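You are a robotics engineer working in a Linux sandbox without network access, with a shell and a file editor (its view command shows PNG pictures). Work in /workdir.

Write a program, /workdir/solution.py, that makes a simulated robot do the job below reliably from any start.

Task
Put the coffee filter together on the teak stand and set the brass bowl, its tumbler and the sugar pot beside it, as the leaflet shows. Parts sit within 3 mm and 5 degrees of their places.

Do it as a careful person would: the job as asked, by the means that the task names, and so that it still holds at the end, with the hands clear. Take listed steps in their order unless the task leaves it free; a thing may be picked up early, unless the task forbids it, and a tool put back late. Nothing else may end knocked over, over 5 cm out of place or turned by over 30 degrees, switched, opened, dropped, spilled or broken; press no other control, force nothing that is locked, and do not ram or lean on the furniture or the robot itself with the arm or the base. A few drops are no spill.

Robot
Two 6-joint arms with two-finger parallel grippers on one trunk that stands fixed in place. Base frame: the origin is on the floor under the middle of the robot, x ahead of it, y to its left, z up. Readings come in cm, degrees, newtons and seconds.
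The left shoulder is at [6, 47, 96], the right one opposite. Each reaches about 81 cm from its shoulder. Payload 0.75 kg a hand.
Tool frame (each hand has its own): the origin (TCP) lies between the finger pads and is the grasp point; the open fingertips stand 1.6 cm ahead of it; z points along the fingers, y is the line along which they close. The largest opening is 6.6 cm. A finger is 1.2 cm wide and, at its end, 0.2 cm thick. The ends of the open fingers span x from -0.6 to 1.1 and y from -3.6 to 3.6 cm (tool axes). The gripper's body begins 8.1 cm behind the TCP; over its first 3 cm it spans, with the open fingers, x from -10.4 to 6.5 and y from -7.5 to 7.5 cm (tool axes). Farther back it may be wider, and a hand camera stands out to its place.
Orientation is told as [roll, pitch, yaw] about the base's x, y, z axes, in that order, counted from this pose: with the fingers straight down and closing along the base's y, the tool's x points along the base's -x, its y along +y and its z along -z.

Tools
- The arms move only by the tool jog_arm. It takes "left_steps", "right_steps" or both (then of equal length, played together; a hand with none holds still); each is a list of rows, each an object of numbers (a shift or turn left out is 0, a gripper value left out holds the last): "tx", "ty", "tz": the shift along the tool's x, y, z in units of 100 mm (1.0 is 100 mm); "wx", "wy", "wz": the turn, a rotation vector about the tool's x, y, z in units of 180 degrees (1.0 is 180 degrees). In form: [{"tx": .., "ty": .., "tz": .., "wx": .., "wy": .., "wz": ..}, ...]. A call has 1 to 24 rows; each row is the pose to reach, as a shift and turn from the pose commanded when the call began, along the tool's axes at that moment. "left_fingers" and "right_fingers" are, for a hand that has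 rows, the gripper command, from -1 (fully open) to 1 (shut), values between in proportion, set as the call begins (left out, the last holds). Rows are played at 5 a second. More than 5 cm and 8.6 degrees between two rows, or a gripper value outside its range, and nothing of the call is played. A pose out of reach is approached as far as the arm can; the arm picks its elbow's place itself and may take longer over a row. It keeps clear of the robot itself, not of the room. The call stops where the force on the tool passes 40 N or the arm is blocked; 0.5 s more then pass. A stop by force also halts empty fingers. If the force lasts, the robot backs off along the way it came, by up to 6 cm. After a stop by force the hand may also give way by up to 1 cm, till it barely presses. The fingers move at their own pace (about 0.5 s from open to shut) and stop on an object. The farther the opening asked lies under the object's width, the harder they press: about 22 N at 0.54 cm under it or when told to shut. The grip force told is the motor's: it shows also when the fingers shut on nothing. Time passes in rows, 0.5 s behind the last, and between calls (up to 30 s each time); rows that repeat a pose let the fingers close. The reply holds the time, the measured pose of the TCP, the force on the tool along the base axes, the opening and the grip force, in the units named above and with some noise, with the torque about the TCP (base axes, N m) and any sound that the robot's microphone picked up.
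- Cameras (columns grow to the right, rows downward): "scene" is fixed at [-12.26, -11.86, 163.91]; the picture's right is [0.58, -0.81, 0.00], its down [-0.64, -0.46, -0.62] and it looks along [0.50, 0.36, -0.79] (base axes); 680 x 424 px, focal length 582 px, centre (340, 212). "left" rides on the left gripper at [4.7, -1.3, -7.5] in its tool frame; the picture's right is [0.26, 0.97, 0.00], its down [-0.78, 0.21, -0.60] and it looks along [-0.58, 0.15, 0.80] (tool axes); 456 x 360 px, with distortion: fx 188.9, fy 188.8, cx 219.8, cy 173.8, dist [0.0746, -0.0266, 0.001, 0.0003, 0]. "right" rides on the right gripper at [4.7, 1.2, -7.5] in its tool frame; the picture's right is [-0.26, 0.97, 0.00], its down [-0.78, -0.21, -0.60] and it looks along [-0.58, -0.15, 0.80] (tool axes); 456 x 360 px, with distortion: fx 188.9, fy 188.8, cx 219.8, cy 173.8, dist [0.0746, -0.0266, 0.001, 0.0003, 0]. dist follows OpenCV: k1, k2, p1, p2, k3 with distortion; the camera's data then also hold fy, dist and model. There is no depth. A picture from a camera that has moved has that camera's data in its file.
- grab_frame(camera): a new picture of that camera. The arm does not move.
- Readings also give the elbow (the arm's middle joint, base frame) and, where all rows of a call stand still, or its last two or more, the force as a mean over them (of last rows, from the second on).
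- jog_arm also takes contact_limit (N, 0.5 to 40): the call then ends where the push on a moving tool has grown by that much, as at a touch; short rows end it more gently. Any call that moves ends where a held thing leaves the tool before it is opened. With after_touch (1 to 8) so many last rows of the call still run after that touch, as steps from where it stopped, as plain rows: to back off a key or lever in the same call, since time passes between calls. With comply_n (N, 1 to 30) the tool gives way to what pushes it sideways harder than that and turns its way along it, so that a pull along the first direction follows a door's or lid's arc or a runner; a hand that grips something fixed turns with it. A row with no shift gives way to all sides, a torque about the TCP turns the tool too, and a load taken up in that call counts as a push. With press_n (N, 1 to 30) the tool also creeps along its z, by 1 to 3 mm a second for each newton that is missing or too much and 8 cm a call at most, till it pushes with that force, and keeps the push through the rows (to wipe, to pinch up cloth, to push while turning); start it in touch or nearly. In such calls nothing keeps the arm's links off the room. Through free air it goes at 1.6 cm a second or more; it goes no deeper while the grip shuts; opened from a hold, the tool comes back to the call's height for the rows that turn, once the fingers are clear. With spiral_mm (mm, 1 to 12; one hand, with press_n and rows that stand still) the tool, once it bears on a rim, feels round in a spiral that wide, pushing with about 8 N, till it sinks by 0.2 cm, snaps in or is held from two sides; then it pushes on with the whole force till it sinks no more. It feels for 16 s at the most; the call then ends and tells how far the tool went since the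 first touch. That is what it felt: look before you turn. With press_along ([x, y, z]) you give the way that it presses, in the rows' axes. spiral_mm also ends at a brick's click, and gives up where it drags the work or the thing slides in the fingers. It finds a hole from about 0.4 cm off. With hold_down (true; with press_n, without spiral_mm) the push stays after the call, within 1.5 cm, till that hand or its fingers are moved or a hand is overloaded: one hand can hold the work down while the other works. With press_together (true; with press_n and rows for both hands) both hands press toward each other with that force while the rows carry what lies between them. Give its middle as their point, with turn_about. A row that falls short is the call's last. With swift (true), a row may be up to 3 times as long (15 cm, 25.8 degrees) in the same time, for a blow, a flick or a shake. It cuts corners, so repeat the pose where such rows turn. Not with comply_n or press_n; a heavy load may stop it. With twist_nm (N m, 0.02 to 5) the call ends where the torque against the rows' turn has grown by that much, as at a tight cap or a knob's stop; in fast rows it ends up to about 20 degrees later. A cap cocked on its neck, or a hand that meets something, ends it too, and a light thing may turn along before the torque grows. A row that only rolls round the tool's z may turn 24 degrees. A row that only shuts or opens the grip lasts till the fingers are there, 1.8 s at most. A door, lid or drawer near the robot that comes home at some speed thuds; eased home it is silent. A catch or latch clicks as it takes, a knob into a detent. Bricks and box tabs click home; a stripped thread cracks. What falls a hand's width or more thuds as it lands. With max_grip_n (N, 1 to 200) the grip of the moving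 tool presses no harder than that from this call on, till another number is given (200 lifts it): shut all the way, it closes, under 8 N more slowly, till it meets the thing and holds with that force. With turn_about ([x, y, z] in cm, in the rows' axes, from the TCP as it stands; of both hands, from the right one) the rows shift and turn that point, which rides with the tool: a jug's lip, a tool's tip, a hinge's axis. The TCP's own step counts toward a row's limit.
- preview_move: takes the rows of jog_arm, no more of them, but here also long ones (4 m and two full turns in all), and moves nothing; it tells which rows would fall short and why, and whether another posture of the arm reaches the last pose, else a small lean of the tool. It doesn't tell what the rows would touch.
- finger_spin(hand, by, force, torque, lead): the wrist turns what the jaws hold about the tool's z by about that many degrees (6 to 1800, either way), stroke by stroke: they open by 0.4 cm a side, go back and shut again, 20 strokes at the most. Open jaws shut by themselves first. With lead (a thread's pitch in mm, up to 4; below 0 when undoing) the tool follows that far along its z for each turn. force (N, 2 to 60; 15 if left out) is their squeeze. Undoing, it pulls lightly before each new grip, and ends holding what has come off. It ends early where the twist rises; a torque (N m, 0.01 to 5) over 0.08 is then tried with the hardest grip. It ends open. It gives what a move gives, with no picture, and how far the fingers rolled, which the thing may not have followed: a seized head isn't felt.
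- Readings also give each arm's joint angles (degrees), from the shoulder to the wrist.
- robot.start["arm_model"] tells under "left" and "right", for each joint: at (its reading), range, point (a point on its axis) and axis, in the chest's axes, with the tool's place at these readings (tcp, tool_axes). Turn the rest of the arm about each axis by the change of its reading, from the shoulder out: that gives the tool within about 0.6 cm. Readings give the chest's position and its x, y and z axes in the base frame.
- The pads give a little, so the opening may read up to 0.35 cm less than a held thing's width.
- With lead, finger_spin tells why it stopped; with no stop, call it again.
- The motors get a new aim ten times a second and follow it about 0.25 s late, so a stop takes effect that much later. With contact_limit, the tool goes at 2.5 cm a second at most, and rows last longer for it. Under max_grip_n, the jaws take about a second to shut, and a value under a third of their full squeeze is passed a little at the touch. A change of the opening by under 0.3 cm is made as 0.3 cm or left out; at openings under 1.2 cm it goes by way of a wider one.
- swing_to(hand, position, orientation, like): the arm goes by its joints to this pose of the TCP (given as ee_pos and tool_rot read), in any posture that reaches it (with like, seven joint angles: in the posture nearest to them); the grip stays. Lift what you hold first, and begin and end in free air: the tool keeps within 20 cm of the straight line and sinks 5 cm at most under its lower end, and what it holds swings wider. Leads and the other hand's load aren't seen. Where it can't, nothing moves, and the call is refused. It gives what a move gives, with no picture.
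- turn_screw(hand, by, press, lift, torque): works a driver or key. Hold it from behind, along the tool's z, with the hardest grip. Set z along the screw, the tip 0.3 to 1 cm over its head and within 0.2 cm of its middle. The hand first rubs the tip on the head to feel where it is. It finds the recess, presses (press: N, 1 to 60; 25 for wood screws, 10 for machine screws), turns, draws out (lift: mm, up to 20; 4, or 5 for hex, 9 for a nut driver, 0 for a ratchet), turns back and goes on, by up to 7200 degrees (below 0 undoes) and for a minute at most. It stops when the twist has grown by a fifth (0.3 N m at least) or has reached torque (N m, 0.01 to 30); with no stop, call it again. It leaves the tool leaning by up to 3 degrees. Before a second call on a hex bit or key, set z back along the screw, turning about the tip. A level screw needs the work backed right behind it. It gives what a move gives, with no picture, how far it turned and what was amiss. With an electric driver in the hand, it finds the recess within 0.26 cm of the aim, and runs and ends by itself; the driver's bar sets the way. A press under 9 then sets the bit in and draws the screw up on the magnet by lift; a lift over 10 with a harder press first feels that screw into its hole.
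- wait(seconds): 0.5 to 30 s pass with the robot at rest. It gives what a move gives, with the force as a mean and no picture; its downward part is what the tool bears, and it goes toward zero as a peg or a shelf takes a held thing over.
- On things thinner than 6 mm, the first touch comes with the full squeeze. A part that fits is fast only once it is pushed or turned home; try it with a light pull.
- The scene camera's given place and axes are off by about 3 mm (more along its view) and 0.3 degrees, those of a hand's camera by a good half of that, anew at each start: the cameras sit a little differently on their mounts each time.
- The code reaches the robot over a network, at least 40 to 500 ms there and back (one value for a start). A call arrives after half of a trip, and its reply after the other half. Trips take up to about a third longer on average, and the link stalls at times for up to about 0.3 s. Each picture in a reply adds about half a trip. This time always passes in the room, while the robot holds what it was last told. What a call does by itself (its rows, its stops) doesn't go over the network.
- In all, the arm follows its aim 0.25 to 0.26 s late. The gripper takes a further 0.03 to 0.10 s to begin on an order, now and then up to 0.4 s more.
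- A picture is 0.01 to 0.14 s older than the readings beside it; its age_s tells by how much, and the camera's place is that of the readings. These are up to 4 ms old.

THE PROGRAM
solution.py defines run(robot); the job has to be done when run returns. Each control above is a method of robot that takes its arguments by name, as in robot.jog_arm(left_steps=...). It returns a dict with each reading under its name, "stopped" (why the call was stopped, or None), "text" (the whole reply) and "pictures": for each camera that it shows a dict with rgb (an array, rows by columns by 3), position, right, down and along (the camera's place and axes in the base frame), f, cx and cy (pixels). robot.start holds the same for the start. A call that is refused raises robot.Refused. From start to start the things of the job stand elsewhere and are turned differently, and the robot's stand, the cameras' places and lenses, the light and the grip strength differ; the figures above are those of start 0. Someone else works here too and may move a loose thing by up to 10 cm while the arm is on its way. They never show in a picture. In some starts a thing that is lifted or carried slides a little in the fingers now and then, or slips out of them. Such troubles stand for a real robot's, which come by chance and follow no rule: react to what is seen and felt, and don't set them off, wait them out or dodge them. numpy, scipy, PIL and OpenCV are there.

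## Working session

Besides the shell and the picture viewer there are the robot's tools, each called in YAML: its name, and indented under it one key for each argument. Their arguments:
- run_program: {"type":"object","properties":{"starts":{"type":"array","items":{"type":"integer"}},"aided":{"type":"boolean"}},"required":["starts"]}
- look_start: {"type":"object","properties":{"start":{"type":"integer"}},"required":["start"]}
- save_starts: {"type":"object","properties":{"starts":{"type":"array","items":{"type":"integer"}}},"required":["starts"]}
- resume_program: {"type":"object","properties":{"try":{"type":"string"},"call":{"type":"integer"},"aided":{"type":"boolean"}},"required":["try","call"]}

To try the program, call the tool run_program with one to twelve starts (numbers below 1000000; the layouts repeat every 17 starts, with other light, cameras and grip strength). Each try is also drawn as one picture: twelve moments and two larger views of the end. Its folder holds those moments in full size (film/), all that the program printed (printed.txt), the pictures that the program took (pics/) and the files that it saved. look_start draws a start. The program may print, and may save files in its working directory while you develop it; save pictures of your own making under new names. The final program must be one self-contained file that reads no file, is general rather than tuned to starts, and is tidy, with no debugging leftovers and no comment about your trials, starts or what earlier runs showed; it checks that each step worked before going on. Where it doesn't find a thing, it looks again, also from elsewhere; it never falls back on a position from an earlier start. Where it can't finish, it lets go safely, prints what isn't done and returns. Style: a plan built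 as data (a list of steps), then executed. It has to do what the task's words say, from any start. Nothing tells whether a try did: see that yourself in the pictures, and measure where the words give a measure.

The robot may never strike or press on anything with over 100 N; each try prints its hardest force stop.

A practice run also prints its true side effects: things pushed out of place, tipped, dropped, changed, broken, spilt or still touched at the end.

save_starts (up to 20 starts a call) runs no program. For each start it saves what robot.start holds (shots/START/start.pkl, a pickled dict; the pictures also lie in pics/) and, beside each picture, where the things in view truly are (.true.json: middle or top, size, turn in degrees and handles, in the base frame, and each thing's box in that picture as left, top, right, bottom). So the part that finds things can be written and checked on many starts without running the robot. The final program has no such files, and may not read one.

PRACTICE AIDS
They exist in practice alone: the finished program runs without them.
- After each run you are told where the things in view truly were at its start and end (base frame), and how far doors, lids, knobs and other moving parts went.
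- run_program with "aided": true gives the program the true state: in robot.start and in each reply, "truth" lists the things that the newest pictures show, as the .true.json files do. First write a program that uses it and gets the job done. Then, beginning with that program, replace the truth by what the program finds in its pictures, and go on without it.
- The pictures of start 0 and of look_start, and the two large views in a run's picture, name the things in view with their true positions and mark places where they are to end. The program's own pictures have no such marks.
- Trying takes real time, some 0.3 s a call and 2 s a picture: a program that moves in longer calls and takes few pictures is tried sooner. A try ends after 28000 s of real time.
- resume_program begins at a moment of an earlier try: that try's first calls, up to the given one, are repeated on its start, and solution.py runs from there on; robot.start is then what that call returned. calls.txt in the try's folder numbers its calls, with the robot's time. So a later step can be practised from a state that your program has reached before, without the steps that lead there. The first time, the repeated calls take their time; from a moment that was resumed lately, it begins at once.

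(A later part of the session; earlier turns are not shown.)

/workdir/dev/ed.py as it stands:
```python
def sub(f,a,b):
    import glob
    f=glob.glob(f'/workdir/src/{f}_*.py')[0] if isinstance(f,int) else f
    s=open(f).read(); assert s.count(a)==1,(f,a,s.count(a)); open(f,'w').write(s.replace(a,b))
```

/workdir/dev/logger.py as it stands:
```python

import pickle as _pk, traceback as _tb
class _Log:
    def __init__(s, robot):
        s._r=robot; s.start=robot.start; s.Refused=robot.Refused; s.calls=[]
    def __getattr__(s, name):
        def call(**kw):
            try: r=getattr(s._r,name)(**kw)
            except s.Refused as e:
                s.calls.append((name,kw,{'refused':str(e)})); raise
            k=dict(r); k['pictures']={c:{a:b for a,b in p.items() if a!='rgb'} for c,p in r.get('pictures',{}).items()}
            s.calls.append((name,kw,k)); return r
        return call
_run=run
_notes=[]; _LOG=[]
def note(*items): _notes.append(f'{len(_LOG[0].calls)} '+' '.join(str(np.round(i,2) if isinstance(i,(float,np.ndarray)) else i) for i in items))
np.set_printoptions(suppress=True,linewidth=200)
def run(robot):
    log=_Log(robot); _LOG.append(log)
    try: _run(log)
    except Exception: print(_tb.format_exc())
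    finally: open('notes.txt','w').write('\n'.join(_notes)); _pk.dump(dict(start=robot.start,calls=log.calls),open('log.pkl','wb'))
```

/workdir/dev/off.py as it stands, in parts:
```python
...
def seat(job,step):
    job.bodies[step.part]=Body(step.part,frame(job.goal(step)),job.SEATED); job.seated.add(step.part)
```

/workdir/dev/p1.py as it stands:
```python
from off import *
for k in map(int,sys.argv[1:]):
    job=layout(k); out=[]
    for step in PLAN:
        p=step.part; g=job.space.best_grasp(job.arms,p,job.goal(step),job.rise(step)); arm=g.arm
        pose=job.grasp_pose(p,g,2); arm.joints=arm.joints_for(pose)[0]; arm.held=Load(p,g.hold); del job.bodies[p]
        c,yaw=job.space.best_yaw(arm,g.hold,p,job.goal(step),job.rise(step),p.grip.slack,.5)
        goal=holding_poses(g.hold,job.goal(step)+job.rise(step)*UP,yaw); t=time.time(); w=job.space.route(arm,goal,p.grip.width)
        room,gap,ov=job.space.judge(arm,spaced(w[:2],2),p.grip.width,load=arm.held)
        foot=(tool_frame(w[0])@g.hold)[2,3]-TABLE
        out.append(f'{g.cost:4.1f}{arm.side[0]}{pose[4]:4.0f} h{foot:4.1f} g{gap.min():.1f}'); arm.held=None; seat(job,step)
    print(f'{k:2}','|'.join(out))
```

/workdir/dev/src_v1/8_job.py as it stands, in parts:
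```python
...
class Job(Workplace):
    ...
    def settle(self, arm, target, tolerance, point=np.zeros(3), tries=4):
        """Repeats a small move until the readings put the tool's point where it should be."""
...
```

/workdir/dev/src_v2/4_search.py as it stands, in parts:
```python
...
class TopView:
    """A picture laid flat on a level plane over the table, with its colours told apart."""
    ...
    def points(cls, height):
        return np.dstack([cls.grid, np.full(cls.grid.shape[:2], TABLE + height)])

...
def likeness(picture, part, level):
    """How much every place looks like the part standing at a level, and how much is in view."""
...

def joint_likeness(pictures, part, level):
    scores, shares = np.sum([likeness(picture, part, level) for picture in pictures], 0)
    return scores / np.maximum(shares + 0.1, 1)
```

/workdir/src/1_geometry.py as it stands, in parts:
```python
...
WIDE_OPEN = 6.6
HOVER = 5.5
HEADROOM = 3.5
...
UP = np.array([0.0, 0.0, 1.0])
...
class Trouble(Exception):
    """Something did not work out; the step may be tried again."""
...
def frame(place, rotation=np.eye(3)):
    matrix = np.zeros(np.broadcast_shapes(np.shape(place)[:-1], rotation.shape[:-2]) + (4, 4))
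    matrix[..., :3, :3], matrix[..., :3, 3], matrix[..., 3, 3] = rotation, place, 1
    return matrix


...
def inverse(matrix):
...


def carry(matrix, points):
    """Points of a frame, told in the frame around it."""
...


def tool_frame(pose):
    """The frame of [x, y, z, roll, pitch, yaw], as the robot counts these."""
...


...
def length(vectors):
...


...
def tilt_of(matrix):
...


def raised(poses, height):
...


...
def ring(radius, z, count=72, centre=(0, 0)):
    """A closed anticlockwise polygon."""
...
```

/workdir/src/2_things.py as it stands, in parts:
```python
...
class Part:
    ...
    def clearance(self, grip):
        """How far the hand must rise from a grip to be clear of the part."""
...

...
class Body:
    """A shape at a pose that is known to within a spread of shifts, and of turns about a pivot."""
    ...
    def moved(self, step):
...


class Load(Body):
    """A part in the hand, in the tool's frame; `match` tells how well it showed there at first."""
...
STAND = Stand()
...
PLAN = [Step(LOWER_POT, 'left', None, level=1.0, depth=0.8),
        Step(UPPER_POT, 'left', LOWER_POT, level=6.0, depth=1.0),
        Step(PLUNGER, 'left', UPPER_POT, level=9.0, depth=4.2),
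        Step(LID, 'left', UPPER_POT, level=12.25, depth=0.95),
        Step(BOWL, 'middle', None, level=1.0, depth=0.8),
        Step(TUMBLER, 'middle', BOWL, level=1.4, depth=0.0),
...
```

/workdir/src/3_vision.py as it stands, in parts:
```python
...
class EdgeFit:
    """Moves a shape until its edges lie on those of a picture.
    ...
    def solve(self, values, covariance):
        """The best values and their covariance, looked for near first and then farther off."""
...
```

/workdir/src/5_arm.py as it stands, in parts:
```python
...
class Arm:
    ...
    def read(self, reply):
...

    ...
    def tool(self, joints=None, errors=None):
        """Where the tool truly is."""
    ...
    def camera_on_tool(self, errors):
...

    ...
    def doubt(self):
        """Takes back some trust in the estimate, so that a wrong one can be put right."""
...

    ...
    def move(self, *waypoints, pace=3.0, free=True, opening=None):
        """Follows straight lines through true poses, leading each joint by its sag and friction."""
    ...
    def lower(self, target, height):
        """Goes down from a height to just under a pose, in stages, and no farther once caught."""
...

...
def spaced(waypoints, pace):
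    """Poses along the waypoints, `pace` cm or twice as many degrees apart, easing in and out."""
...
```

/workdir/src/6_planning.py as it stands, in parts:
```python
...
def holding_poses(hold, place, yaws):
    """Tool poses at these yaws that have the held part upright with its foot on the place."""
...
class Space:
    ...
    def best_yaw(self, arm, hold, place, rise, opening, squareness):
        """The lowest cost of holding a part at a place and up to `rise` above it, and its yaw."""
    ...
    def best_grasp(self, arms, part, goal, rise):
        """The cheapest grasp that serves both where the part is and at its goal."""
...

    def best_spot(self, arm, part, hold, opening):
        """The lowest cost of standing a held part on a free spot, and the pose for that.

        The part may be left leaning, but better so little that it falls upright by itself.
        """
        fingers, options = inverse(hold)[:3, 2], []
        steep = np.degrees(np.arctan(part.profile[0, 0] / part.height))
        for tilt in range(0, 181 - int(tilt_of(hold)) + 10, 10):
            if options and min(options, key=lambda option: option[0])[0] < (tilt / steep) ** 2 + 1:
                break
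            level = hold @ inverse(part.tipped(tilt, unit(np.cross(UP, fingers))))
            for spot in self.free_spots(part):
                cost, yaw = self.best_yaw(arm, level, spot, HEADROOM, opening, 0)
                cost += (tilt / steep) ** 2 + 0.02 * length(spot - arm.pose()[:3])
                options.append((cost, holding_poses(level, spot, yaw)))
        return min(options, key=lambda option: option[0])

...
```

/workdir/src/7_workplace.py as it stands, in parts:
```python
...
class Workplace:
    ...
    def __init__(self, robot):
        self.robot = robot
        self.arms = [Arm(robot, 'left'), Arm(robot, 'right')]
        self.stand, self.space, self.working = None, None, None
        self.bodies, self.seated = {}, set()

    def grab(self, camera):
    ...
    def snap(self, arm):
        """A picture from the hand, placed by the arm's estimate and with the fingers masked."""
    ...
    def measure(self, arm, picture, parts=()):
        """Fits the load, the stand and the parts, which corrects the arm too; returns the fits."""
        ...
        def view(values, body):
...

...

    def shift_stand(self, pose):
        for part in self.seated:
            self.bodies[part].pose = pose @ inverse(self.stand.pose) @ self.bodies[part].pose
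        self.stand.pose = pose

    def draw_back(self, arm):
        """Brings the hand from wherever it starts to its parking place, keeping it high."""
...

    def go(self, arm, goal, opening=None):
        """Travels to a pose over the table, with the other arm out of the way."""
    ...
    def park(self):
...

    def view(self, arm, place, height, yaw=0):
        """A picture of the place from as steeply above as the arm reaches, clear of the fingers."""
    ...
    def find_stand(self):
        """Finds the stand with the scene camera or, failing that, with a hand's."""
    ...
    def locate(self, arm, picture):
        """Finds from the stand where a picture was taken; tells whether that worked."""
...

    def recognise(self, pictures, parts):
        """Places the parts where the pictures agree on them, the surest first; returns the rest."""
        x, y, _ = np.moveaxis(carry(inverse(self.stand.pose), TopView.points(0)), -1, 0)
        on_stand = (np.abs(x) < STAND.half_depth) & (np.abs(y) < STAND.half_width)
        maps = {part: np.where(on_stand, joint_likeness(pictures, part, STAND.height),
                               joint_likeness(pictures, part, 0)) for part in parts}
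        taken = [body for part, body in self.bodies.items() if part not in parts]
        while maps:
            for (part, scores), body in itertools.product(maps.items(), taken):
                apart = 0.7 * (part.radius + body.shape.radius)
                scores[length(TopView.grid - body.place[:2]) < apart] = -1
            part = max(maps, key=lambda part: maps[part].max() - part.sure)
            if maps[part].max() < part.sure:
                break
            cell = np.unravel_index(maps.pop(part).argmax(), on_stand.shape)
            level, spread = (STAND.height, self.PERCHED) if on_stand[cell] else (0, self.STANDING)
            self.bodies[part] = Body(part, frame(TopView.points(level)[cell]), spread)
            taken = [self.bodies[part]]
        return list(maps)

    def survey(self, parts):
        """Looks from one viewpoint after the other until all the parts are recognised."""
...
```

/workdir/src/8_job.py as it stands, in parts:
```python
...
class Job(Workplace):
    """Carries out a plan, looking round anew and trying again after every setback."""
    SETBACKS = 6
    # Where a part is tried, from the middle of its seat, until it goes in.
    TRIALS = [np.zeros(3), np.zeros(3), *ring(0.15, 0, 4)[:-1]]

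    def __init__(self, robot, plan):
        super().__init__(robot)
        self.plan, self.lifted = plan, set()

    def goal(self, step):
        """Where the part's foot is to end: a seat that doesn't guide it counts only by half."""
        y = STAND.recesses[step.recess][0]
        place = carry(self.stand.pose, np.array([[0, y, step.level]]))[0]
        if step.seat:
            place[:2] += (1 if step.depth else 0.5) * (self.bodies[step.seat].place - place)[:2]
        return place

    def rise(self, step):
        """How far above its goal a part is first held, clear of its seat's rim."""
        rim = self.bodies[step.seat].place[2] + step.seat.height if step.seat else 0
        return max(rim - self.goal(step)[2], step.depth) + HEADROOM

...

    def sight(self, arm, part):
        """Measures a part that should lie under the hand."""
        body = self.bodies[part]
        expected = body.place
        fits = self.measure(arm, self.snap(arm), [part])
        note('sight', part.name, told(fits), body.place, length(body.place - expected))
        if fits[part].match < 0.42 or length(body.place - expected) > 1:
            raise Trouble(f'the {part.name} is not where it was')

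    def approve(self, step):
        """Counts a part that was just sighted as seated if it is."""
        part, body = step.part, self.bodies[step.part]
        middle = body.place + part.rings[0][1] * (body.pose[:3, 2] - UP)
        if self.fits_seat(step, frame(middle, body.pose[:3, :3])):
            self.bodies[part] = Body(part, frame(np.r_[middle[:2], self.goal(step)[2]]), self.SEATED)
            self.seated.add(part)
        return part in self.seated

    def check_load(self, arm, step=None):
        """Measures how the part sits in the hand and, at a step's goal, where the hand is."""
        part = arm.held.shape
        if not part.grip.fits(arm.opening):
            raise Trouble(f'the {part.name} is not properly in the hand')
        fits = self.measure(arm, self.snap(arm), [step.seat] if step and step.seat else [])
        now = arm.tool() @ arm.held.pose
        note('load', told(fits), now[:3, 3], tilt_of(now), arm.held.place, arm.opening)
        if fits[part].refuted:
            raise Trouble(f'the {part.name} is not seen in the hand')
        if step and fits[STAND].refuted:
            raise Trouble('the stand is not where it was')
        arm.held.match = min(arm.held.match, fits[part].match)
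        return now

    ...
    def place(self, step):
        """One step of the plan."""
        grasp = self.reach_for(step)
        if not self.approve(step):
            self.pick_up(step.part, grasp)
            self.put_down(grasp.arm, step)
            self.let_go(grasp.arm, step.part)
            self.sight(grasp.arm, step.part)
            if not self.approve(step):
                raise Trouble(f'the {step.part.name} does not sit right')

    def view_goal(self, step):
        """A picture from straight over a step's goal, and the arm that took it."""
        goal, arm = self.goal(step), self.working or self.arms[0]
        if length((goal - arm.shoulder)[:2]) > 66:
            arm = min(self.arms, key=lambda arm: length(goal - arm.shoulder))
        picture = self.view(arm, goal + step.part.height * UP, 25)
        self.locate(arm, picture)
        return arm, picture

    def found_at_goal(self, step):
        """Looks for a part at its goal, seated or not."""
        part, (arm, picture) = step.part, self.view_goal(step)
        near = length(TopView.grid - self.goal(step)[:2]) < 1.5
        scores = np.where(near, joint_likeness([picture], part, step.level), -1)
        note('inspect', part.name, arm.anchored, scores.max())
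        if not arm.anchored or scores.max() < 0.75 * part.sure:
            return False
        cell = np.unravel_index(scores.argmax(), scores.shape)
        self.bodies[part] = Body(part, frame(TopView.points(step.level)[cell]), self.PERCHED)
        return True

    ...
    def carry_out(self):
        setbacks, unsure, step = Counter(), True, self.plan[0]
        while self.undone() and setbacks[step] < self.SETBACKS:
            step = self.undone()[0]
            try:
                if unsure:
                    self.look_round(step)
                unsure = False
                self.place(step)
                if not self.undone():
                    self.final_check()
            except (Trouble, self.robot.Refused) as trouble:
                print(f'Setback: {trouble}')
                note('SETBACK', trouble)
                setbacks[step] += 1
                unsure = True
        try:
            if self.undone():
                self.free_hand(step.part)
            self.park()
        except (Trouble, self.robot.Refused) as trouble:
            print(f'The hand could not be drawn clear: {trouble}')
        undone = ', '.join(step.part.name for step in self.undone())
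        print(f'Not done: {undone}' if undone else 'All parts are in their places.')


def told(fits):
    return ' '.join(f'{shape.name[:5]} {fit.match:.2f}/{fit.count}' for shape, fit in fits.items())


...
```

```bash
cd /workdir/src; git init -q . 2>/dev/null; rm -rf .git; mv 8_job.py /tmp/8_job_old.py; cat > 8_handling.py <<'E'
# ---------------------------------------------------------------------------------- handling

class Handling(Workplace):
    """Picks parts up, carries them and lets them go, checking every move."""

    def __init__(self, robot):
        super().__init__(robot)
        self.grasp, self.lifted = None, set()

    def grasp_pose(self, height):
        """The pose of the chosen grasp, so far above the part as it was last measured."""
        grasp, body = self.grasp, self.bodies[self.grasp.part]
        foot = body.place + grasp.grip.height * (body.pose[:3, 2] - UP)
        return holding_poses(grasp.hold, foot + height * UP, grasp.yaw)

    def reach_for(self, grasp):
        """Brings the open fingers just over a part, measuring it twice."""
        if grasp.cost > 100:
            raise Trouble(f'no grasp serves for the {grasp.part.name}')
        self.grasp, arm, clearance = grasp, grasp.arm, grasp.part.clearance(grasp.grip)
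        note('grasp', grasp.part.name, grasp.cost, arm.side, grasp.grip.depth, self.grasp_pose(0))
        self.go(arm, self.grasp_pose(max(HOVER, clearance + 1)), WIDE_OPEN)
        self.sight(arm, grasp.part)
        arm.settle(self.grasp_pose(clearance), 0.15, 2)
        self.sight(arm, grasp.part)

    def pick_up(self):
        _, arm, part, grip, planned, _ = self.grasp
        target = self.grasp_pose(0)
        arm.grip(grip.gape)
        arm.settle(raised(target, part.clearance(grip)), 0.1, 2)
        miss = arm.settle(target, 0.12, 3)
        note('at grasp', miss)
        if miss > 0.5:
            raise Trouble(f'the fingers did not get round the {part.name}')
        arm.grip(0)
        if not grip.fits(arm.opening):
            raise Trouble(f'the fingers did not close on the {part.name}')
        hold = inverse(arm.tool()) @ tool_frame(target) @ planned
        hold[1, 3] = planned[1, 3]
        arm.held = Load(part, grip, hold)
        del self.bodies[part]
        self.lifted.add(part)
        arm.move(raised(arm.pose(), 2.0), pace=1.0)
        self.check_load(arm)

    def check_load(self, arm, seats=()):
        """Measures how the load sits in the hand and where the hand is; returns the fits."""
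        load = arm.held
        if not load.grip.fits(arm.opening):
            raise Trouble(f'the {load.shape.name} is not properly in the hand')
        fits = self.measure(arm, self.snap(arm), seats)
        note('load', told(fits), (arm.tool() @ load.pose)[:3, 3], tilt_of(arm.tool() @ load.pose), load.place, arm.opening)
        if fits[load.shape].refuted:
            raise Trouble(f'the {load.shape.name} is not seen in the hand')
        load.match = min(load.match, fits[load.shape].match)
        return fits

    def has_slid(self, arm):
        """Looks whether the load has slid in the fingers, and if so follows it."""
        load, before, eye = arm.held, arm.held.pose, inverse(arm.camera_on_tool(arm.errors))
        slides = load.grip.slides(load.grasped, -arm.tool()[2, :3])
        if not arm.loaded:
            raise Trouble(f'the {load.shape.name} has slipped out')
        if arm.opening < load.grip.width / 2:
            load.pose = slides[-1]
        else:
            picture, best = self.snap(arm), 0.4
            for pose in (before, *slides):
                body = Load(load.shape, load.grip, pose)
                fit = EdgeFit(picture, load.shape, lambda steps: eye @ body.moved(steps), held=body)
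                step, _ = fit.solve(np.zeros(6), np.diag(body.spread) ** 2)
                if fit.match > best:
                    best, load.pose = fit.match + 0.03, body.moved(step)
                if pose is before and fit.match > 0.85 * load.match:
                    break
                note('   slide?', fit.match, fit.count, body.moved(step)[:3, 3], tilt_of(arm.tool() @ body.moved(step)))
        return length(carry(load.pose - before, load.shape.hull)).max() > 0.7

    def bring(self, arm, choose, rise):
        """Carries the load to `rise` over a pose, which it chooses anew if the load slides.

        What is pinched by its wall could swing down and drag, so it is looked at every few cm.
        """
        pace, rows = (1.5, 3) if arm.held.grip.kind == 'wall' else (2.5, 23)
        for _ in range(4):
            pose = choose()
            route = self.space.route(arm, raised(pose, rise), arm.opening)
            way = spaced([arm.pose(), *route], pace)
            for leg in np.array_split(way, np.ceil(len(way) / rows)):
                arm.move(*leg)
                if self.has_slid(arm):
                    note('SLID')
                    break
            else:
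                return pose
        raise Trouble(f'the {arm.held.shape.name} keeps sliding')

    def let_go(self):
        """Opens the fingers a little and draws them back, clear of the part."""
        _, arm, part, grip, _, _ = self.grasp
        if arm.loaded:
            self.bodies[part] = Body(part, frame((arm.tool() @ arm.held.pose)[:3, 3]), self.PERCHED)
        arm.grip(max(grip.slack, arm.opening))
        arm.held = self.grasp = None
        back = -arm.tool()[:3, 2]
        arm.move(arm.pose() + np.r_[back, 0, 0, 0] * part.clearance(grip) / max(back[2], 0.6), pace=1.5)

    def set_aside(self, arm):
        """Lowers the load onto a free spot, as upright as its hold allows."""
        self.has_slid(arm)
        pose = self.bring(arm, lambda: self.space.best_spot(arm, arm.held)[1], HEADROOM)
        note('aside', pose, tilt_of(tool_frame(pose) @ arm.held.pose))
        arm.lower(pose, HEADROOM)

    def free_hand(self):
        """Sets aside what is still in the hand, and draws the fingers back."""
        if self.grasp:
            for _ in range(2):
                with suppress(Trouble):
                    if self.grasp.arm.loaded:
                        self.set_aside(self.grasp.arm)
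                    break
            self.let_go()


E
cat > 9_job.py <<'E'
# --------------------------------------------------------------------------------------- job

class Job(Handling):
    """Carries out a plan, looking round anew and trying again after every setback."""
    SETBACKS = 8
    # Where a part is tried, from the middle of its seat, until it goes in.
    TRIALS = [np.zeros(3), np.zeros(3), *ring(0.15, 0, 4)[:-1]]

    def __init__(self, robot, plan):
        super().__init__(robot)
        self.plan = plan

    def undone(self):
        return [step for step in self.plan if step.part not in self.seated]

    def goal(self, step):
        """Where the part's foot is to end: a seat that doesn't guide it counts only by half."""
        y = STAND.recesses[step.recess][0]
        place = carry(self.stand.pose, np.array([[0, y, step.level]]))[0]
        if step.seat:
            place[:2] += (1 if step.depth else 0.5) * (self.bodies[step.seat].place - place)[:2]
        return place

    def rise(self, step):
        """How far above its goal a part is first held, clear of its seat's rim."""
        rim = self.bodies[step.seat].place[2] + step.seat.height if step.seat else 0
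        return max(rim - self.goal(step)[2], step.depth) + HEADROOM

    def fits_seat(self, step, pose):
        off = pose[:3, 3] - self.goal(step)
        if length(off) < 2: note('   off', off, tilt_of(pose))
        return (abs(off[2]) < max(0.28, 0.12 * step.depth) and tilt_of(pose) < 3.5
                and length(off[:2]) < (0.35 if step.depth else 0.17))

    def approve(self, step):
        """Counts a part that was just sighted as seated if it is."""
        part, body = step.part, self.bodies[step.part]
        middle = body.place + part.rings[0][1] * (body.pose[:3, 2] - UP)
        if self.fits_seat(step, frame(middle, body.pose[:3, :3])):
            self.bodies[part] = Body(part, frame(np.r_[middle[:2], self.goal(step)[2]]), self.SEATED)
            self.seated.add(part)
        return part in self.seated

    def seating_pose(self, arm, step):
        load, goal = arm.held, self.goal(step)
        cost, yaw = self.space.best_yaw(arm, load.pose, goal, self.rise(step), load.grip.slack, 0.5)
        if cost > 100 or tilt_of(arm.tool() @ load.pose) > 15:
            raise Trouble(f'the {step.part.name} cannot be seated as it is held')
        return holding_poses(load.pose, goal, yaw)

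    def check_over_seat(self, arm, step):
        """Measures the load and its seat in one picture, and tells the load's frame."""
        if self.check_load(arm, [step.seat] if step.seat else [])[STAND].refuted:
            raise Trouble('the stand is not where it was')
        return arm.tool() @ arm.held.pose

    def put_down(self, arm, step):
        """Carries the load to its seat and lowers it, trying round the middle till it goes in."""
        def over(offset):
            return holding_poses(arm.held.pose, self.goal(step) + offset, yaw)

        yaw = self.bring(arm, partial(self.seating_pose, arm, step), self.rise(step))[5]
        self.check_over_seat(arm, step)
        drift, start = np.zeros(3), step.depth + 0.35
        for trial in self.TRIALS:
            aim = trial * bool(step.depth) - drift
            arm.settle(over(aim + start * UP), 0.15, 2, arm.held.place)
            self.check_over_seat(arm, step)
            miss = arm.settle(over(aim + start * UP), 0.06, 6, arm.held.place)
            arm.lower(over(aim), start)
            now = self.check_over_seat(arm, step)
            note('seat', miss, aim)
            if self.fits_seat(step, now):
                return
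            drift = 0.5 * np.clip(now[:3, 3] - self.goal(step) - aim, -0.2, 0.2) * [1, 1, 0]
        raise Trouble(f'the {step.part.name} does not go into its seat')

    def place(self, step):
        """One step of the plan."""
        if step.part not in self.bodies:
            raise Trouble(f'the {step.part.name} is not to be seen')
        grasp = self.space.best_grasp(self.arms, step.part, self.goal(step), self.rise(step))
        self.reach_for(grasp)
        if not self.approve(step):
            self.pick_up()
            self.put_down(grasp.arm, step)
            self.let_go()
            self.sight(grasp.arm, step.part)
            if not self.approve(step):
                raise Trouble(f'the {step.part.name} does not sit right')

    def view_goal(self, step):
        """A picture from straight over a step's goal, and the arm that took it."""
        goal, arm = self.goal(step), self.working or self.arms[0]
        if length((goal - arm.shoulder)[:2]) > 66:
            arm = min(self.arms, key=lambda arm: length(goal - arm.shoulder))
        picture = self.view(arm, goal + step.part.height * UP, 25)
        self.locate(arm, picture)
        return arm, picture

    def found_at_goal(self, step):
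        """Looks for a part at its goal, seated or not."""
        part, (arm, picture) = step.part, self.view_goal(step)
        near = length(TopView.grid - self.goal(step)[:2]) < 1.5
        scores = np.where(near, self.likeness([picture], part, step.level), -1)
        note('inspect', part.name, arm.anchored, scores.max())
        if not arm.anchored or scores.max() < 0.75 * part.sure:
            return False
        cell = np.unravel_index(scores.argmax(), scores.shape)
        self.bodies[part] = Body(part, frame(TopView.points(step.level)[cell]), self.PERCHED)
        fits = self.measure(arm, picture, [part])
        note('   ', told(fits))
        if fits[part].match < 0.5:
            del self.bodies[part]
        return part in self.bodies

    def review(self):
        """Looks at the topmost seated part in each recess; tells whether all are still there."""
        before = len(self.seated)
        for recess in reversed(STAND.recesses):
            for step in reversed(self.plan):
                if step.recess == recess and step.part in self.seated:
                    fits = self.measure(*self.view_goal(step), [step.part])
                    note('review', told(fits))
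                    if not fits[step.part].refuted:
                        break
                    self.seated.remove(step.part)
        return len(self.seated) == before

    def look_round(self):
        """Finds out how everything stands, at the start and after a setback."""
        self.free_hand()
        if self.stand is None:
            for arm in self.arms[::-1]:
                self.draw_back(arm)
            self.working = None
            self.find_stand()
        for arm in self.arms:
            arm.doubt()
        step = self.undone()[0]
        if step.part in self.lifted:
            if self.found_at_goal(step):
                return
            self.review()
        self.survey([step.part for step in self.undone()])

    def carry_out(self):
        setbacks, unsure = Counter(), True
        while self.undone() and max(setbacks.values(), default=0) < self.SETBACKS:
            try:
                if unsure:
                    self.look_round()
                unsure = False
                self.place(self.undone()[0])
                if not self.undone() and not self.review():
                    raise Trouble('a part is no longer in its place')
            except (Trouble, self.robot.Refused) as trouble:
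                print(f'Setback: {trouble}')
                note('SETBACK', trouble)
                setbacks[len(self.undone())] += 1
                unsure = True
        try:
            self.free_hand()
            self.park()
        except (Trouble, self.robot.Refused) as trouble:
            print(f'The hand could not be drawn clear: {trouble}')
        undone = ', '.join(step.part.name for step in self.undone())
        print(f'Not done: {undone}' if undone else 'All parts are in their places.')


def told(fits):
    return ' '.join(f'{shape.name[:5]} {fit.match:.2f}/{fit.count}' for shape, fit in fits.items())


def note(*items):
    print(*(np.round(item, 2) if isinstance(item, (float, np.ndarray)) else item for item in items))


def run(robot):
    Job(robot, PLAN).carry_out()
E
cd ../dev; python - <<'E'
from ed import sub
sub(7,"        self.bodies, self.seated = {}, set()\n","        self.bodies, self.seated, self.mistakes = {}, set(), []\n")
sub(7,'''    def shift_stand(self, pose):''','''    def sight(self, arm, part):
        """Measures a part that should lie under the hand."""
        body = self.bodies[part]
        expected = body.place
        fits = self.measure(arm, self.snap(arm), [part])
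        note('sight', part.name, told(fits), body.place, tilt_of(body.pose), length(body.place - expected))
        if fits[part].match < 0.42:
            self.mistakes.append(body)
        if fits[part].match < 0.42 or length(body.place - expected) > 1:
            raise Trouble(f'the {part.name} is not where it was')

    def shift_stand(self, pose):''')
sub(7,'''    def recognise(self, pictures, parts):''','''    def likeness(self, pictures, part, level):
        """How much every place looks like the part; less so where it was looked for in vain."""
        scores, shares = np.sum([likeness(picture, part, level) for picture in pictures], 0)
        return scores / np.maximum(shares + 0.1, 1) - sum(
            0.15 * (length(TopView.grid - body.place[:2]) < 1.5)
            for body in self.mistakes if body.shape is part)

    def recognise(self, pictures, parts):''')
sub(7,'''np.where(on_stand, joint_likeness(pictures, part, STAND.height),
                               joint_likeness(pictures, part, 0))''','''np.where(on_stand, self.likeness(pictures, part, STAND.height),
                               self.likeness(pictures, part, 0))''')
sub(4,'''def joint_likeness(pictures, part, level):
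    scores, shares = np.sum([likeness(picture, part, level) for picture in pictures], 0)
    return scores / np.maximum(shares + 0.1, 1)


''','')
sub(6,"def best_spot(self, arm, part, hold, opening):","def best_spot(self, arm, load):")
sub(6,'''        fingers, options = inverse(hold)[:3, 2], []
''','''        part, hold = load.shape, load.pose
        fingers, options = inverse(hold)[:3, 2], []
''')
sub(6,"spot, HEADROOM, opening, 0)","spot, HEADROOM, load.grip.slack, 0)")
sub('p1.py',"pose=job.grasp_pose(p,g,2)","job.grasp=g; pose=job.grasp_pose(2)")
sub('p1.py',"Load(p,g.hold)","Load(p,g.grip,g.hold)")
sub('p1.py',"g.hold,p,job.goal(step),job.rise(step),p.grip.slack","g.hold,job.goal(step),job.rise(step),g.grip.slack")
s=open('p1.py').read().replace('p.grip.','g.grip.').replace("h{foot:4.1f} g{gap.min():.1f}","d{g.grip.depth:.1f}"); open('p1.py','w').write(s)
E
export OMP_NUM_THREADS=1 OPENBLAS_NUM_THREADS=1; (python p1.py 0 2 4 8 > /tmp/a.txt &  python p1.py 9 11 16 > /tmp/b.txt; wait); cat /tmp/a.txt /tmp/b.txt; ./build.sh dev/logger.py
```

```text
 0  2.1l -30 d1.6| 0.6l -15 d1.6| 0.5l -15 d1.1| 0.5l -15 d0.5| 1.9l -20 d2.5| 0.3l -10 d3.6| 0.8l -15 d1.6
 2  2.8l -35 d1.6| 1.1l -25 d1.6| 0.5l -15 d1.1| 0.4l -15 d0.5| 1.9l -20 d2.5| 0.3l -10 d3.6| 0.8l -15 d1.6
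 4  1.6l -30 d1.6| 1.9l -30 d1.6| 0.4l -15 d1.1| 0.4l -15 d0.5| 1.4r -10 d2.5| 0.4r -15 d3.6| 0.8r -15 d1.6
 8  2.1l -35 d1.6| 1.2l -25 d1.6| 0.5l -15 d1.1| 0.4l -15 d0.5| 2.2l -15 d2.5| 0.3l -10 d3.6| 0.9l -15 d1.6
 9  1.4l -25 d1.6| 1.9l -30 d1.6| 0.4l -15 d1.1| 0.4l -15 d0.5| 2.3l -25 d2.5| 0.3l -10 d3.6| 1.2l -20 d1.6
11  2.0l -30 d1.6| 1.3l -25 d1.6| 0.5l -15 d1.1| 0.4l -15 d0.5| 2.3r -20 d2.5| 2.2l -25 d2.1| 1.0r -20 d1.6
16  2.6l -30 d1.6| 1.1l -25 d1.6| 0.5l -15 d1.1| 0.4l -15 d0.5| 2.1r -30 d2.5| 2.2l -25 d2.1| 1.0r -20 d1.6
```

run_program:
  starts: [109,110,111,11,6,113,114,115]
  aided: true

```text
start 109: the program ran to its end; ended at 394 s after 233 calls; force stops 0; side effects: none; picture: runs/019_start109/film.png
truly, at the start (base frame, cm): empty lower pot middle [43.3, 22.5, 79.0], turned -170.0 degrees; upper coffee pot middle [34.0, 20.8, 79.6], turned -90.0 degrees; coffee plunger middle [33.0, 13.3, 78.0], turned -4.0 degrees; filter lid middle [33.6, 3.7, 77.3], turned -83.0 degrees; brass bowl middle [45.7, -18.2, 78.0], turned -93.0 degrees; brass tumbler middle [34.5, -7.3, 79.7], turned -82.0 degrees; sugar pot middle [32.7, -15.9, 78.1], turned 88.0 degrees; tomato ketchup bottle flip lid middle [57.5, 5.0, 96.0], turned to -0.0 degrees (shut 0.0, open 150.0); teak coffee stand middle [45.5, 2.3, 76.9], turned -90.0 degrees; cucumber round middle [35.8, -29.2, 77.5], turned 52.0 degrees; dial middle [56.0, 18.0, 80.8], turned to 0.0 degrees (shut 0.0, open 355.0); tomato ketchup bottle middle [57.5, 5.0, 85.8], turned 82.0 degrees; kitchen timer middle [56.0, 18.0, 77.7], turned 90.0 degrees; tomato round middle [43.2, -33.0, 77.6], turned 134.0 degrees; cucumber round middle [35.8, -36.7, 77.5], turned 115.0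 degrees; small steel dip bowl middle [56.2, -15.0, 77.8], turned 90.0 degrees
truly, at the end (base frame, cm): empty lower pot middle [45.5, 11.9, 80.0], turned 141.0 degrees; upper coffee pot middle [45.5, 12.0, 85.6], turned -129.0 degrees; filter lid middle [45.5, 12.0, 89.6], turned -101.0 degrees; brass bowl middle [45.6, 2.4, 79.0], turned -57.0 degrees; brass tumbler middle [45.7, 2.3, 81.1], turned -115.0 degrees; sugar pot middle [45.5, -7.4, 79.1], turned 114.0 degrees; leaflet middle [39.4, 48.5, 89.3], turned -90.0 degrees; cucumber round middle [35.8, -44.2, 77.5], turned -11.0 degrees; cucumber round middle [35.8, -36.7, 77.5], turned 115.0 degrees; cucumber round middle [35.8, -51.8, 77.5], turned 139.0 degrees; pale wooden board middle [39.5, -40.5, 76.6], turned -90.0 degrees; cucumber round middle [35.8, -29.2, 77.5], turned 52.0 degrees; tomato round middle [43.2, -40.5, 77.6], turned 6.0 degrees; tomato round middle [43.2, -48.0, 77.6], turned -83.0 degrees; tomato round middle [43.2, -33.0, 77.6], turned 134.0 degrees
truly, parts that move: tomato ketchup bottle flip lid turns from 0 (shut) to 150 (open) degrees: -0 at the start, -0 to -0 on the way, -0 at the end; dial turns from 0 (shut) to 355 (open) degrees: 0 at the start, 0 to 0 on the way, 0 at the end; lunch box lid turns from 0 (shut) to 105 (open) degrees: -0 at the start, -0 to -0 on the way, -0 at the end
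All parts are in their places.

start 110: the program ran to its end; ended at 491 s after 279 calls; force stops 0; side effects: none; picture: runs/019_start110/film.png
truly, at the start (base frame, cm): empty lower pot middle [47.1, 31.8, 79.0], turned -94.0 degrees; upper coffee pot middle [34.0, 30.8, 79.6], turned -90.0 degrees; coffee plunger middle [30.5, 22.8, 78.0], turned -33.0 degrees; filter lid middle [33.4, 11.4, 77.3], turned -71.0 degrees; brass bowl middle [45.0, -7.7, 78.0], turned -90.0 degrees; brass tumbler middle [33.8, 0.8, 79.7], turned -84.0 degrees; sugar pot middle [34.7, -7.8, 78.1], turned -156.0 degrees; cucumber round middle [35.8, -19.3, 77.5], turned 52.0 degrees; tomato ketchup bottle flip lid middle [57.5, 15.0, 96.0], turned to -0.0 degrees (shut 0.0, open 150.0); teak coffee stand middle [45.5, 12.3, 76.9], turned -90.0 degrees; tomato round middle [43.2, -23.0, 77.6], turned 134.0 degrees; small steel dip bowl middle [56.2, -5.0, 77.8], turned 90.0 degrees; cucumber round middle [35.8, -26.8, 77.5], turned 115.0 degrees; tomato ketchup bottle middle [57.5, 15.0, 85.8], turned 82.0 degrees; dial middle [56.0, 28.0, 80.8], turned to 0.0 degrees (shut 0.0, open 355.0); tiny steel salt bowl middle [59.8, 5.5, 77.4], turned 90.0 degrees
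truly, at the end (base frame, cm): empty lower pot middle [45.4, 21.8, 80.0], turned -137.0 degrees; upper coffee pot middle [45.3, 21.8, 85.6], turned -131.0 degrees; filter lid middle [45.3, 21.8, 89.6], turned -80.0 degrees; brass bowl middle [45.4, 12.1, 79.0], turned 5.0 degrees; brass tumbler middle [45.5, 12.1, 81.1], turned -103.0 degrees; sugar pot middle [45.4, 2.6, 79.1], turned -119.0 degrees; leaflet middle [39.4, 58.5, 89.3], turned -90.0 degrees; cucumber round middle [35.8, -41.8, 77.5], turned 139.0 degrees; cucumber round middle [35.8, -34.2, 77.5], turned -11.0 degrees; tomato round middle [43.2, -38.0, 77.6], turned -83.0 degrees; cucumber round middle [35.8, -26.8, 77.5], turned 115.0 degrees; pale wooden board middle [39.5, -30.5, 76.6], turned -90.0 degrees; tomato round middle [43.2, -30.5, 77.6], turned 6.0 degrees; cucumber round middle [35.8, -19.3, 77.5], turned 52.0 degrees; tomato round middle [43.2, -23.0, 77.6], turned 134.0 degrees; tomato ketchup bottle flip lid middle [57.5, 15.0, 96.0], turned to -0.0 degrees (shut 0.0, open 150.0)
truly, parts that move: tomato ketchup bottle flip lid turns from 0 (shut) to 150 (open) degrees: -0 at the start, -0 to -0 on the way, -0 at the end; dial turns from 0 (shut) to 355 (open) degrees: 0 at the start, 0 to 0 on the way, 0 at the end; lunch box lid turns from 0 (shut) to 105 (open) degrees: -0 at the start, -0 to -0 on the way, -0 at the end
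All parts are in their places.

start 111: the program ran to its end; ended at 438 s after 277 calls; force stops 0; side effects: none; picture: runs/019_start111/film.png
truly, at the start (base frame, cm): empty lower pot middle [44.5, 30.8, 79.0], turned -90.0 degrees; upper coffee pot middle [30.5, 31.7, 79.6], turned 30.0 degrees; coffee plunger middle [33.1, 21.7, 78.0], turned -99.0 degrees; filter lid middle [31.9, 11.7, 77.3], turned -95.0 degrees; brass bowl middle [45.4, -9.3, 78.0], turned 90.0 degrees; brass tumbler middle [32.6, 1.3, 79.7], turned -83.0 degrees; sugar pot middle [32.2, -11.5, 78.1], turned -175.0 degrees; tomato ketchup bottle flip lid middle [57.5, 15.0, 96.0], turned to -0.0 degrees (shut 0.0, open 150.0); cucumber round middle [35.8, -19.3, 77.5], turned 52.0 degrees; teak coffee stand middle [45.5, 12.3, 76.9], turned -90.0 degrees; tomato round middle [43.2, -23.0, 77.6], turned 134.0 degrees; tomato ketchup bottle middle [57.5, 15.0, 85.8], turned 82.0 degrees; small steel dip bowl middle [56.2, -5.0, 77.8], turned 90.0 degrees; dial middle [56.0, 28.0, 80.8], turned to 0.0 degrees (shut 0.0, open 355.0); cucumber round middle [35.8, -26.8, 77.5], turned 115.0 degrees; kitchen timer middle [56.0, 28.0, 77.7], turned 90.0 degrees
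truly, at the end (base frame, cm): empty lower pot middle [45.5, 22.0, 80.0], turned -132.0 degrees; upper coffee pot middle [45.5, 21.9, 85.6], turned -19.0 degrees; filter lid middle [45.6, 21.9, 89.6], turned -72.0 degrees; brass bowl middle [45.5, 12.3, 79.0], turned -173.0 degrees; brass tumbler middle [45.6, 12.3, 81.1], turned -94.0 degrees; sugar pot middle [45.6, 2.8, 79.1], turned -147.0 degrees; leaflet middle [39.4, 58.5, 89.3], turned -90.0 degrees; cucumber round middle [35.8, -41.8, 77.5], turned 139.0 degrees; cucumber round middle [35.8, -34.2, 77.5], turned -11.0 degrees; tomato round middle [43.2, -38.0, 77.6], turned -83.0 degrees; cucumber round middle [35.8, -26.8, 77.5], turned 115.0 degrees; pale wooden board middle [39.5, -30.5, 76.6], turned -90.0 degrees; tomato round middle [43.2, -30.5, 77.6], turned 6.0 degrees; cucumber round middle [35.8, -19.3, 77.5], turned 52.0 degrees; tomato round middle [43.2, -23.0, 77.6], turned 134.0 degrees; tomato ketchup bottle flip lid middle [57.5, 15.0, 96.0], turned to -0.0 degrees (shut 0.0, open 150.0)
truly, parts that move: tomato ketchup bottle flip lid turns from 0 (shut) to 150 (open) degrees: -0 at the start, -0 to -0 on the way, -0 at the end; dial turns from 0 (shut) to 355 (open) degrees: 0 at the start, 0 to 0 on the way, 0 at the end; lunch box lid turns from 0 (shut) to 105 (open) degrees: -0 at the start, -0 to -0 on the way, -0 at the end
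Setback: the brass tumbler does not sit right
All parts are in their places.

start 11: the program ran to its end; ended at 524 s after 306 calls; force stops 0; side effects: none; picture: runs/019_start11/film.png
truly, at the start (base frame, cm): empty lower pot middle [54.1, 21.4, 79.0], turned -89.0 degrees; upper coffee pot middle [44.0, 20.8, 79.6], turned -90.0 degrees; coffee plunger middle [42.0, 10.6, 78.0], turned -98.0 degrees; filter lid middle [44.2, 2.6, 77.3], turned -94.0 degrees; brass bowl middle [55.0, -17.7, 78.0], turned -90.0 degrees; brass tumbler middle [44.3, -5.9, 79.7], turned -84.0 degrees; sugar pot middle [45.0, -16.3, 78.1], turned -171.0 degrees; cucumber round middle [45.8, -29.2, 77.5], turned 52.0 degrees; cucumber round middle [45.8, -36.7, 77.5], turned 115.0 degrees; tomato round middle [53.2, -33.0, 77.6], turned 134.0 degrees; teak coffee stand middle [55.5, 2.3, 76.9], turned -90.0 degrees; small steel dip bowl middle [66.2, -15.0, 77.8], turned 90.0 degrees; pale wooden board middle [49.5, -40.5, 76.6], turned -90.0 degrees; tomato round middle [53.2, -40.5, 77.6], turned 6.0 degrees; cucumber round middle [45.8, -44.2, 77.5], turned -11.0 degrees; tomato ketchup bottle flip lid middle [67.5, 5.0, 96.0], turned to -0.0 degrees (shut 0.0, open 150.0)
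truly, at the end (base frame, cm): empty lower pot middle [55.4, 11.9, 80.0], turned -146.0 degrees; upper coffee pot middle [55.4, 11.9, 85.6], turned -130.0 degrees; filter lid middle [55.5, 11.9, 89.6], turned -98.0 degrees; brass bowl middle [55.4, 2.2, 79.0], turned -88.0 degrees; brass tumbler middle [55.5, 2.3, 81.1], turned -57.0 degrees; sugar pot middle [55.3, -7.4, 79.1], turned -151.0 degrees; leaflet middle [49.4, 48.5, 89.3], turned -90.0 degrees; cucumber round middle [45.8, -44.2, 77.5], turned -11.0 degrees; cucumber round middle [45.9, -36.7, 77.5], turned 115.0 degrees; cucumber round middle [45.9, -51.7, 77.5], turned 139.0 degrees; cucumber round middle [45.8, -29.2, 77.5], turned 52.0 degrees; pale wooden board middle [49.5, -40.5, 76.6], turned -90.0 degrees; tomato round middle [53.3, -40.5, 77.6], turned 6.0 degrees; tomato round middle [53.2, -47.9, 77.6], turned -83.0 degrees; tomato round middle [53.2, -33.0, 77.6], turned 134.0 degrees
truly, parts that move: tomato ketchup bottle flip lid turns from 0 (shut) to 150 (open) degrees: -0 at the start, -0 to -0 on the way, -0 at the end; dial turns from 0 (shut) to 355 (open) degrees: 0 at the start, 0 to 0 on the way, 0 at the end; lunch box lid turns from 0 (shut) to 105 (open) degrees: -0 at the start, -0 to -0 on the way, -0 at the end
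Setback: the right arm was stopped: stopped in row 4 (right hand): the held thing left the tool; the commanded pose is now the measured one
All parts are in their places.

start 6: the program ran to its end; ended at 396 s after 252 calls; force stops 0; side effects: none; picture: runs/019_start6/film.png
truly, at the start (base frame, cm): empty lower pot middle [44.5, 20.8, 79.0], turned -90.0 degrees; upper coffee pot middle [34.1, 20.3, 79.6], turned -86.0 degrees; coffee plunger middle [32.4, 11.0, 78.0], turned -99.0 degrees; filter lid middle [31.8, 1.2, 77.3], turned -98.0 degrees; brass bowl middle [45.2, -18.3, 78.0], turned -90.0 degrees; brass tumbler middle [31.7, -8.8, 79.7], turned -87.0 degrees; sugar pot middle [31.2, -20.6, 78.1], turned -76.0 degrees; tomato ketchup bottle flip lid middle [57.5, 5.0, 96.0], turned to -0.0 degrees (shut 0.0, open 150.0); cucumber round middle [35.8, -29.2, 77.5], turned 52.0 degrees; teak coffee stand middle [45.5, 2.3, 76.9], turned -90.0 degrees; tomato round middle [43.2, -33.0, 77.6], turned 134.0 degrees; tomato ketchup bottle middle [57.5, 5.0, 85.8], turned 82.0 degrees; cucumber round middle [35.8, -36.7, 77.5], turned 115.0 degrees; dial middle [56.0, 18.0, 80.8], turned to 0.0 degrees (shut 0.0, open 355.0); small steel dip bowl middle [56.2, -15.0, 77.8], turned 90.0 degrees; tomato round middle [43.2, -40.5, 77.6], turned 6.0 degrees
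truly, at the end (base frame, cm): empty lower pot middle [45.5, 11.8, 80.0], turned -138.0 degrees; upper coffee pot middle [45.4, 11.7, 85.6], turned -135.0 degrees; filter lid middle [45.4, 11.7, 89.6], turned -112.0 degrees; brass bowl middle [45.4, 2.2, 79.0], turned -51.0 degrees; brass tumbler middle [45.5, 2.2, 81.1], turned -110.0 degrees; sugar pot middle [45.5, -7.3, 79.1], turned -47.0 degrees; leaflet middle [39.4, 48.5, 89.3], turned -90.0 degrees; cucumber round middle [35.8, -44.2, 77.5], turned -11.0 degrees; cucumber round middle [35.8, -36.7, 77.5], turned 115.0 degrees; cucumber round middle [35.8, -51.8, 77.5], turned 139.0 degrees; pale wooden board middle [39.5, -40.5, 76.6], turned -90.0 degrees; cucumber round middle [35.8, -29.2, 77.5], turned 52.0 degrees; tomato round middle [43.2, -40.5, 77.6], turned 6.0 degrees; tomato round middle [43.2, -48.0, 77.6], turned -83.0 degrees; tomato round middle [43.2, -33.0, 77.6], turned 134.0 degrees
truly, parts that move: tomato ketchup bottle flip lid turns from 0 (shut) to 150 (open) degrees: -0 at the start, -0 to -0 on the way, -0 at the end; dial turns from 0 (shut) to 355 (open) degrees: 0 at the start, 0 to 0 on the way, 0 at the end; lunch box lid turns from 0 (shut) to 105 (open) degrees: -0 at the start, -0 to -0 on the way, -0 at the end
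All parts are in their places.

start 113: the program ran to its end; ended at 405 s after 248 calls; force stops 0; side effects: none; picture: runs/019_start113/film.png
truly, at the start (base frame, cm): empty lower pot middle [54.1, 21.4, 79.0], turned -89.0 degrees; upper coffee pot middle [44.0, 20.8, 79.6], turned -90.0 degrees; coffee plunger middle [42.0, 10.6, 78.0], turned -98.0 degrees; filter lid middle [44.2, 2.6, 77.3], turned -94.0 degrees; brass bowl middle [55.0, -17.7, 78.0], turned -90.0 degrees; brass tumbler middle [44.3, -5.9, 79.7], turned -85.0 degrees; sugar pot middle [45.0, -16.3, 78.1], turned -171.0 degrees; tomato ketchup bottle flip lid middle [67.5, 5.0, 96.0], turned to -0.0 degrees (shut 0.0, open 150.0); teak coffee stand middle [55.5, 2.3, 76.9], turned -90.0 degrees; cucumber round middle [45.8, -29.3, 77.5], turned 52.0 degrees; dial middle [66.0, 18.0, 80.8], turned to 0.0 degrees (shut 0.0, open 355.0); tomato ketchup bottle middle [67.5, 5.0, 85.8], turned 82.0 degrees; leaflet middle [49.4, 48.5, 89.3], turned -90.0 degrees; kitchen timer middle [66.0, 18.0, 77.7], turned 90.0 degrees
truly, at the end (base frame, cm): empty lower pot middle [55.5, 11.8, 80.0], turned -137.0 degrees; upper coffee pot middle [55.5, 11.9, 85.6], turned -130.0 degrees; filter lid middle [55.5, 11.9, 89.6], turned -111.0 degrees; brass bowl middle [55.5, 2.2, 79.0], turned -93.0 degrees; brass tumbler middle [55.6, 2.2, 81.1], turned -55.0 degrees; sugar pot middle [55.5, -7.3, 79.1], turned -151.0 degrees; leaflet middle [49.4, 48.5, 89.3], turned -90.0 degrees; cucumber round middle [45.8, -44.2, 77.5], turned -11.0 degrees; cucumber round middle [45.8, -36.8, 77.5], turned 115.0 degrees; cucumber round middle [45.8, -51.8, 77.5], turned 139.0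 degrees; cucumber round middle [45.8, -29.3, 77.5], turned 52.0 degrees; pale wooden board middle [49.5, -40.5, 76.6], turned -90.0 degrees; tomato round middle [53.2, -40.5, 77.6], turned 6.0 degrees; tomato round middle [53.2, -48.0, 77.6], turned -83.0 degrees; tomato round middle [53.2, -33.0, 77.6], turned 134.0 degrees
truly, parts that move: tomato ketchup bottle flip lid turns from 0 (shut) to 150 (open) degrees: -0 at the start, -0 to -0 on the way, -0 at the end; dial turns from 0 (shut) to 355 (open) degrees: 0 at the start, 0 to 0 on the way, 0 at the end; lunch box lid turns from 0 (shut) to 105 (open) degrees: -0 at the start, -0 to -0 on the way, -0 at the end
All parts are in their places.

start 114: the program ran to its end; ended at 341 s after 244 calls; force stops 0; side effects: none; picture: runs/019_start114/film.png
truly, at the start (base frame, cm): empty lower pot middle [49.4, 36.5, 79.0], turned -101.0 degrees; upper coffee pot middle [36.9, 34.0, 79.6], turned -4.0 degrees; coffee plunger middle [36.6, 25.7, 78.0], turned -156.0 degrees; filter lid middle [37.4, 17.8, 77.3], turned -89.0 degrees; brass bowl middle [50.0, -2.7, 78.0], turned -90.0 degrees; brass tumbler middle [38.3, 8.7, 79.7], turned -73.0 degrees; sugar pot middle [35.8, -5.3, 78.1], turned 43.0 degrees; leaflet middle [44.3, 63.5, 89.3], turned -90.0 degrees; dial middle [61.0, 33.0, 80.8], turned to 0.0 degrees (shut 0.0, open 355.0); tomato ketchup bottle flip lid middle [62.5, 20.0, 96.0], turned to -0.0 degrees (shut 0.0, open 150.0); cucumber round middle [40.8, -14.2, 77.5], turned 52.0 degrees; kitchen timer middle [61.0, 33.0, 77.7], turned 90.0 degrees; cucumber round middle [40.8, -21.7, 77.5], turned 115.0 degrees; tomato ketchup bottle middle [62.5, 20.0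, 85.8], turned 82.0 degrees; tomato round middle [48.2, -18.0, 77.6], turned 134.0 degrees; teak coffee stand middle [50.5, 17.3, 76.9], turned -90.0 degrees
truly, at the end (base frame, cm): empty lower pot middle [50.5, 26.8, 80.0], turned -132.0 degrees; upper coffee pot middle [50.4, 26.8, 85.6], turned -15.0 degrees; filter lid middle [50.5, 26.8, 89.6], turned -99.0 degrees; brass bowl middle [50.4, 17.2, 79.0], turned -14.0 degrees; brass tumbler middle [50.4, 17.2, 81.1], turned -109.0 degrees; sugar pot middle [50.4, 7.7, 79.1], turned 62.0 degrees; cucumber round middle [40.8, -36.8, 77.5], turned 139.0 degrees; leaflet middle [44.3, 63.5, 89.3], turned -90.0 degrees; cucumber round middle [40.8, -29.2, 77.5], turned -11.0 degrees; tomato round middle [48.2, -32.9, 77.6], turned -83.0 degrees; cucumber round middle [40.8, -21.7, 77.5], turned 115.0 degrees; pale wooden board middle [44.5, -25.5, 76.6], turned -90.0 degrees; tomato round middle [48.2, -25.5, 77.6], turned 6.0 degrees
truly, parts that move: dial turns from 0 (shut) to 355 (open) degrees: 0 at the start, 0 to 0 on the way, 0 at the end; tomato ketchup bottle flip lid turns from 0 (shut) to 150 (open) degrees: -0 at the start, -0 to -0 on the way, -0 at the end; lunch box lid turns from 0 (shut) to 105 (open) degrees: -0 at the start, -0 to -0 on the way, -0 at the end
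All parts are in their places.

start 115: the program ran to its end; ended at 348 s after 246 calls; force stops 0; side effects: none; picture: runs/019_start115/film.png
truly, at the start (base frame, cm): empty lower pot middle [48.8, 37.1, 79.0], turned -83.0 degrees; upper coffee pot middle [39.4, 35.3, 79.6], turned -87.0 degrees; coffee plunger middle [37.3, 27.2, 78.0], turned -53.0 degrees; filter lid middle [36.9, 16.4, 77.3], turned -81.0 degrees; brass bowl middle [50.0, -2.7, 78.0], turned -90.0 degrees; brass tumbler middle [38.6, 5.6, 79.7], turned -112.0 degrees; sugar pot middle [37.5, -5.7, 78.1], turned -150.0 degrees; cucumber round middle [40.8, -14.3, 77.5], turned 52.0 degrees; tomato ketchup bottle flip lid middle [62.5, 20.0, 96.0], turned to -0.0 degrees (shut 0.0, open 150.0); cucumber round middle [40.8, -21.8, 77.5], turned 115.0 degrees; tomato round middle [48.2, -18.0, 77.6], turned 134.0 degrees; tomato ketchup bottle middle [62.5, 20.0, 85.8], turned 82.0 degrees; dial middle [61.0, 33.0, 80.8], turned to 0.0 degrees (shut 0.0, open 355.0); teak coffee stand middle [50.5, 17.3, 76.9], turned -90.0 degrees; pale wooden board middle [44.5, -25.5, 76.6], turned -90.0 degrees; small steel dip bowl middle [61.2, 0.0, 77.8], turned 90.0 degrees
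truly, at the end (base frame, cm): empty lower pot middle [50.4, 27.0, 80.0], turned -126.0 degrees; upper coffee pot middle [50.4, 26.9, 85.6], turned -133.0 degrees; filter lid middle [50.4, 26.9, 89.6], turned -59.0 degrees; brass bowl middle [50.4, 17.2, 79.0], turned -4.0 degrees; brass tumbler middle [50.3, 17.2, 81.1], turned -131.0 degrees; sugar pot middle [50.4, 7.7, 79.1], turned -102.0 degrees; cucumber round middle [40.8, -36.8, 77.5], turned 139.0 degrees; cucumber round middle [40.8, -29.2, 77.5], turned -11.0 degrees; leaflet middle [44.6, 63.8, 89.3], turned -91.0 degrees; tomato round middle [48.2, -33.0, 77.6], turned -83.0 degrees; cucumber round middle [40.8, -21.8, 77.5], turned 115.0 degrees; pale wooden board middle [44.5, -25.5, 76.6], turned -90.0 degrees; tomato round middle [48.2, -25.5, 77.6], turned 6.0 degrees; tomato ketchup bottle flip lid middle [62.5, 20.0, 96.0], turned to -0.0 degrees (shut 0.0, open 150.0)
truly, parts that move: tomato ketchup bottle flip lid turns from 0 (shut) to 150 (open) degrees: -0 at the start, -0 to -0 on the way, -0 at the end; dial turns from 0 (shut) to 355 (open) degrees: 0 at the start, 0 to 0 on the way, 0 at the end; lunch box lid turns from 0 (shut) to 105 (open) degrees: -0 at the start, -0 to -0 on the way, -0 at the end
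All parts are in their places.
```

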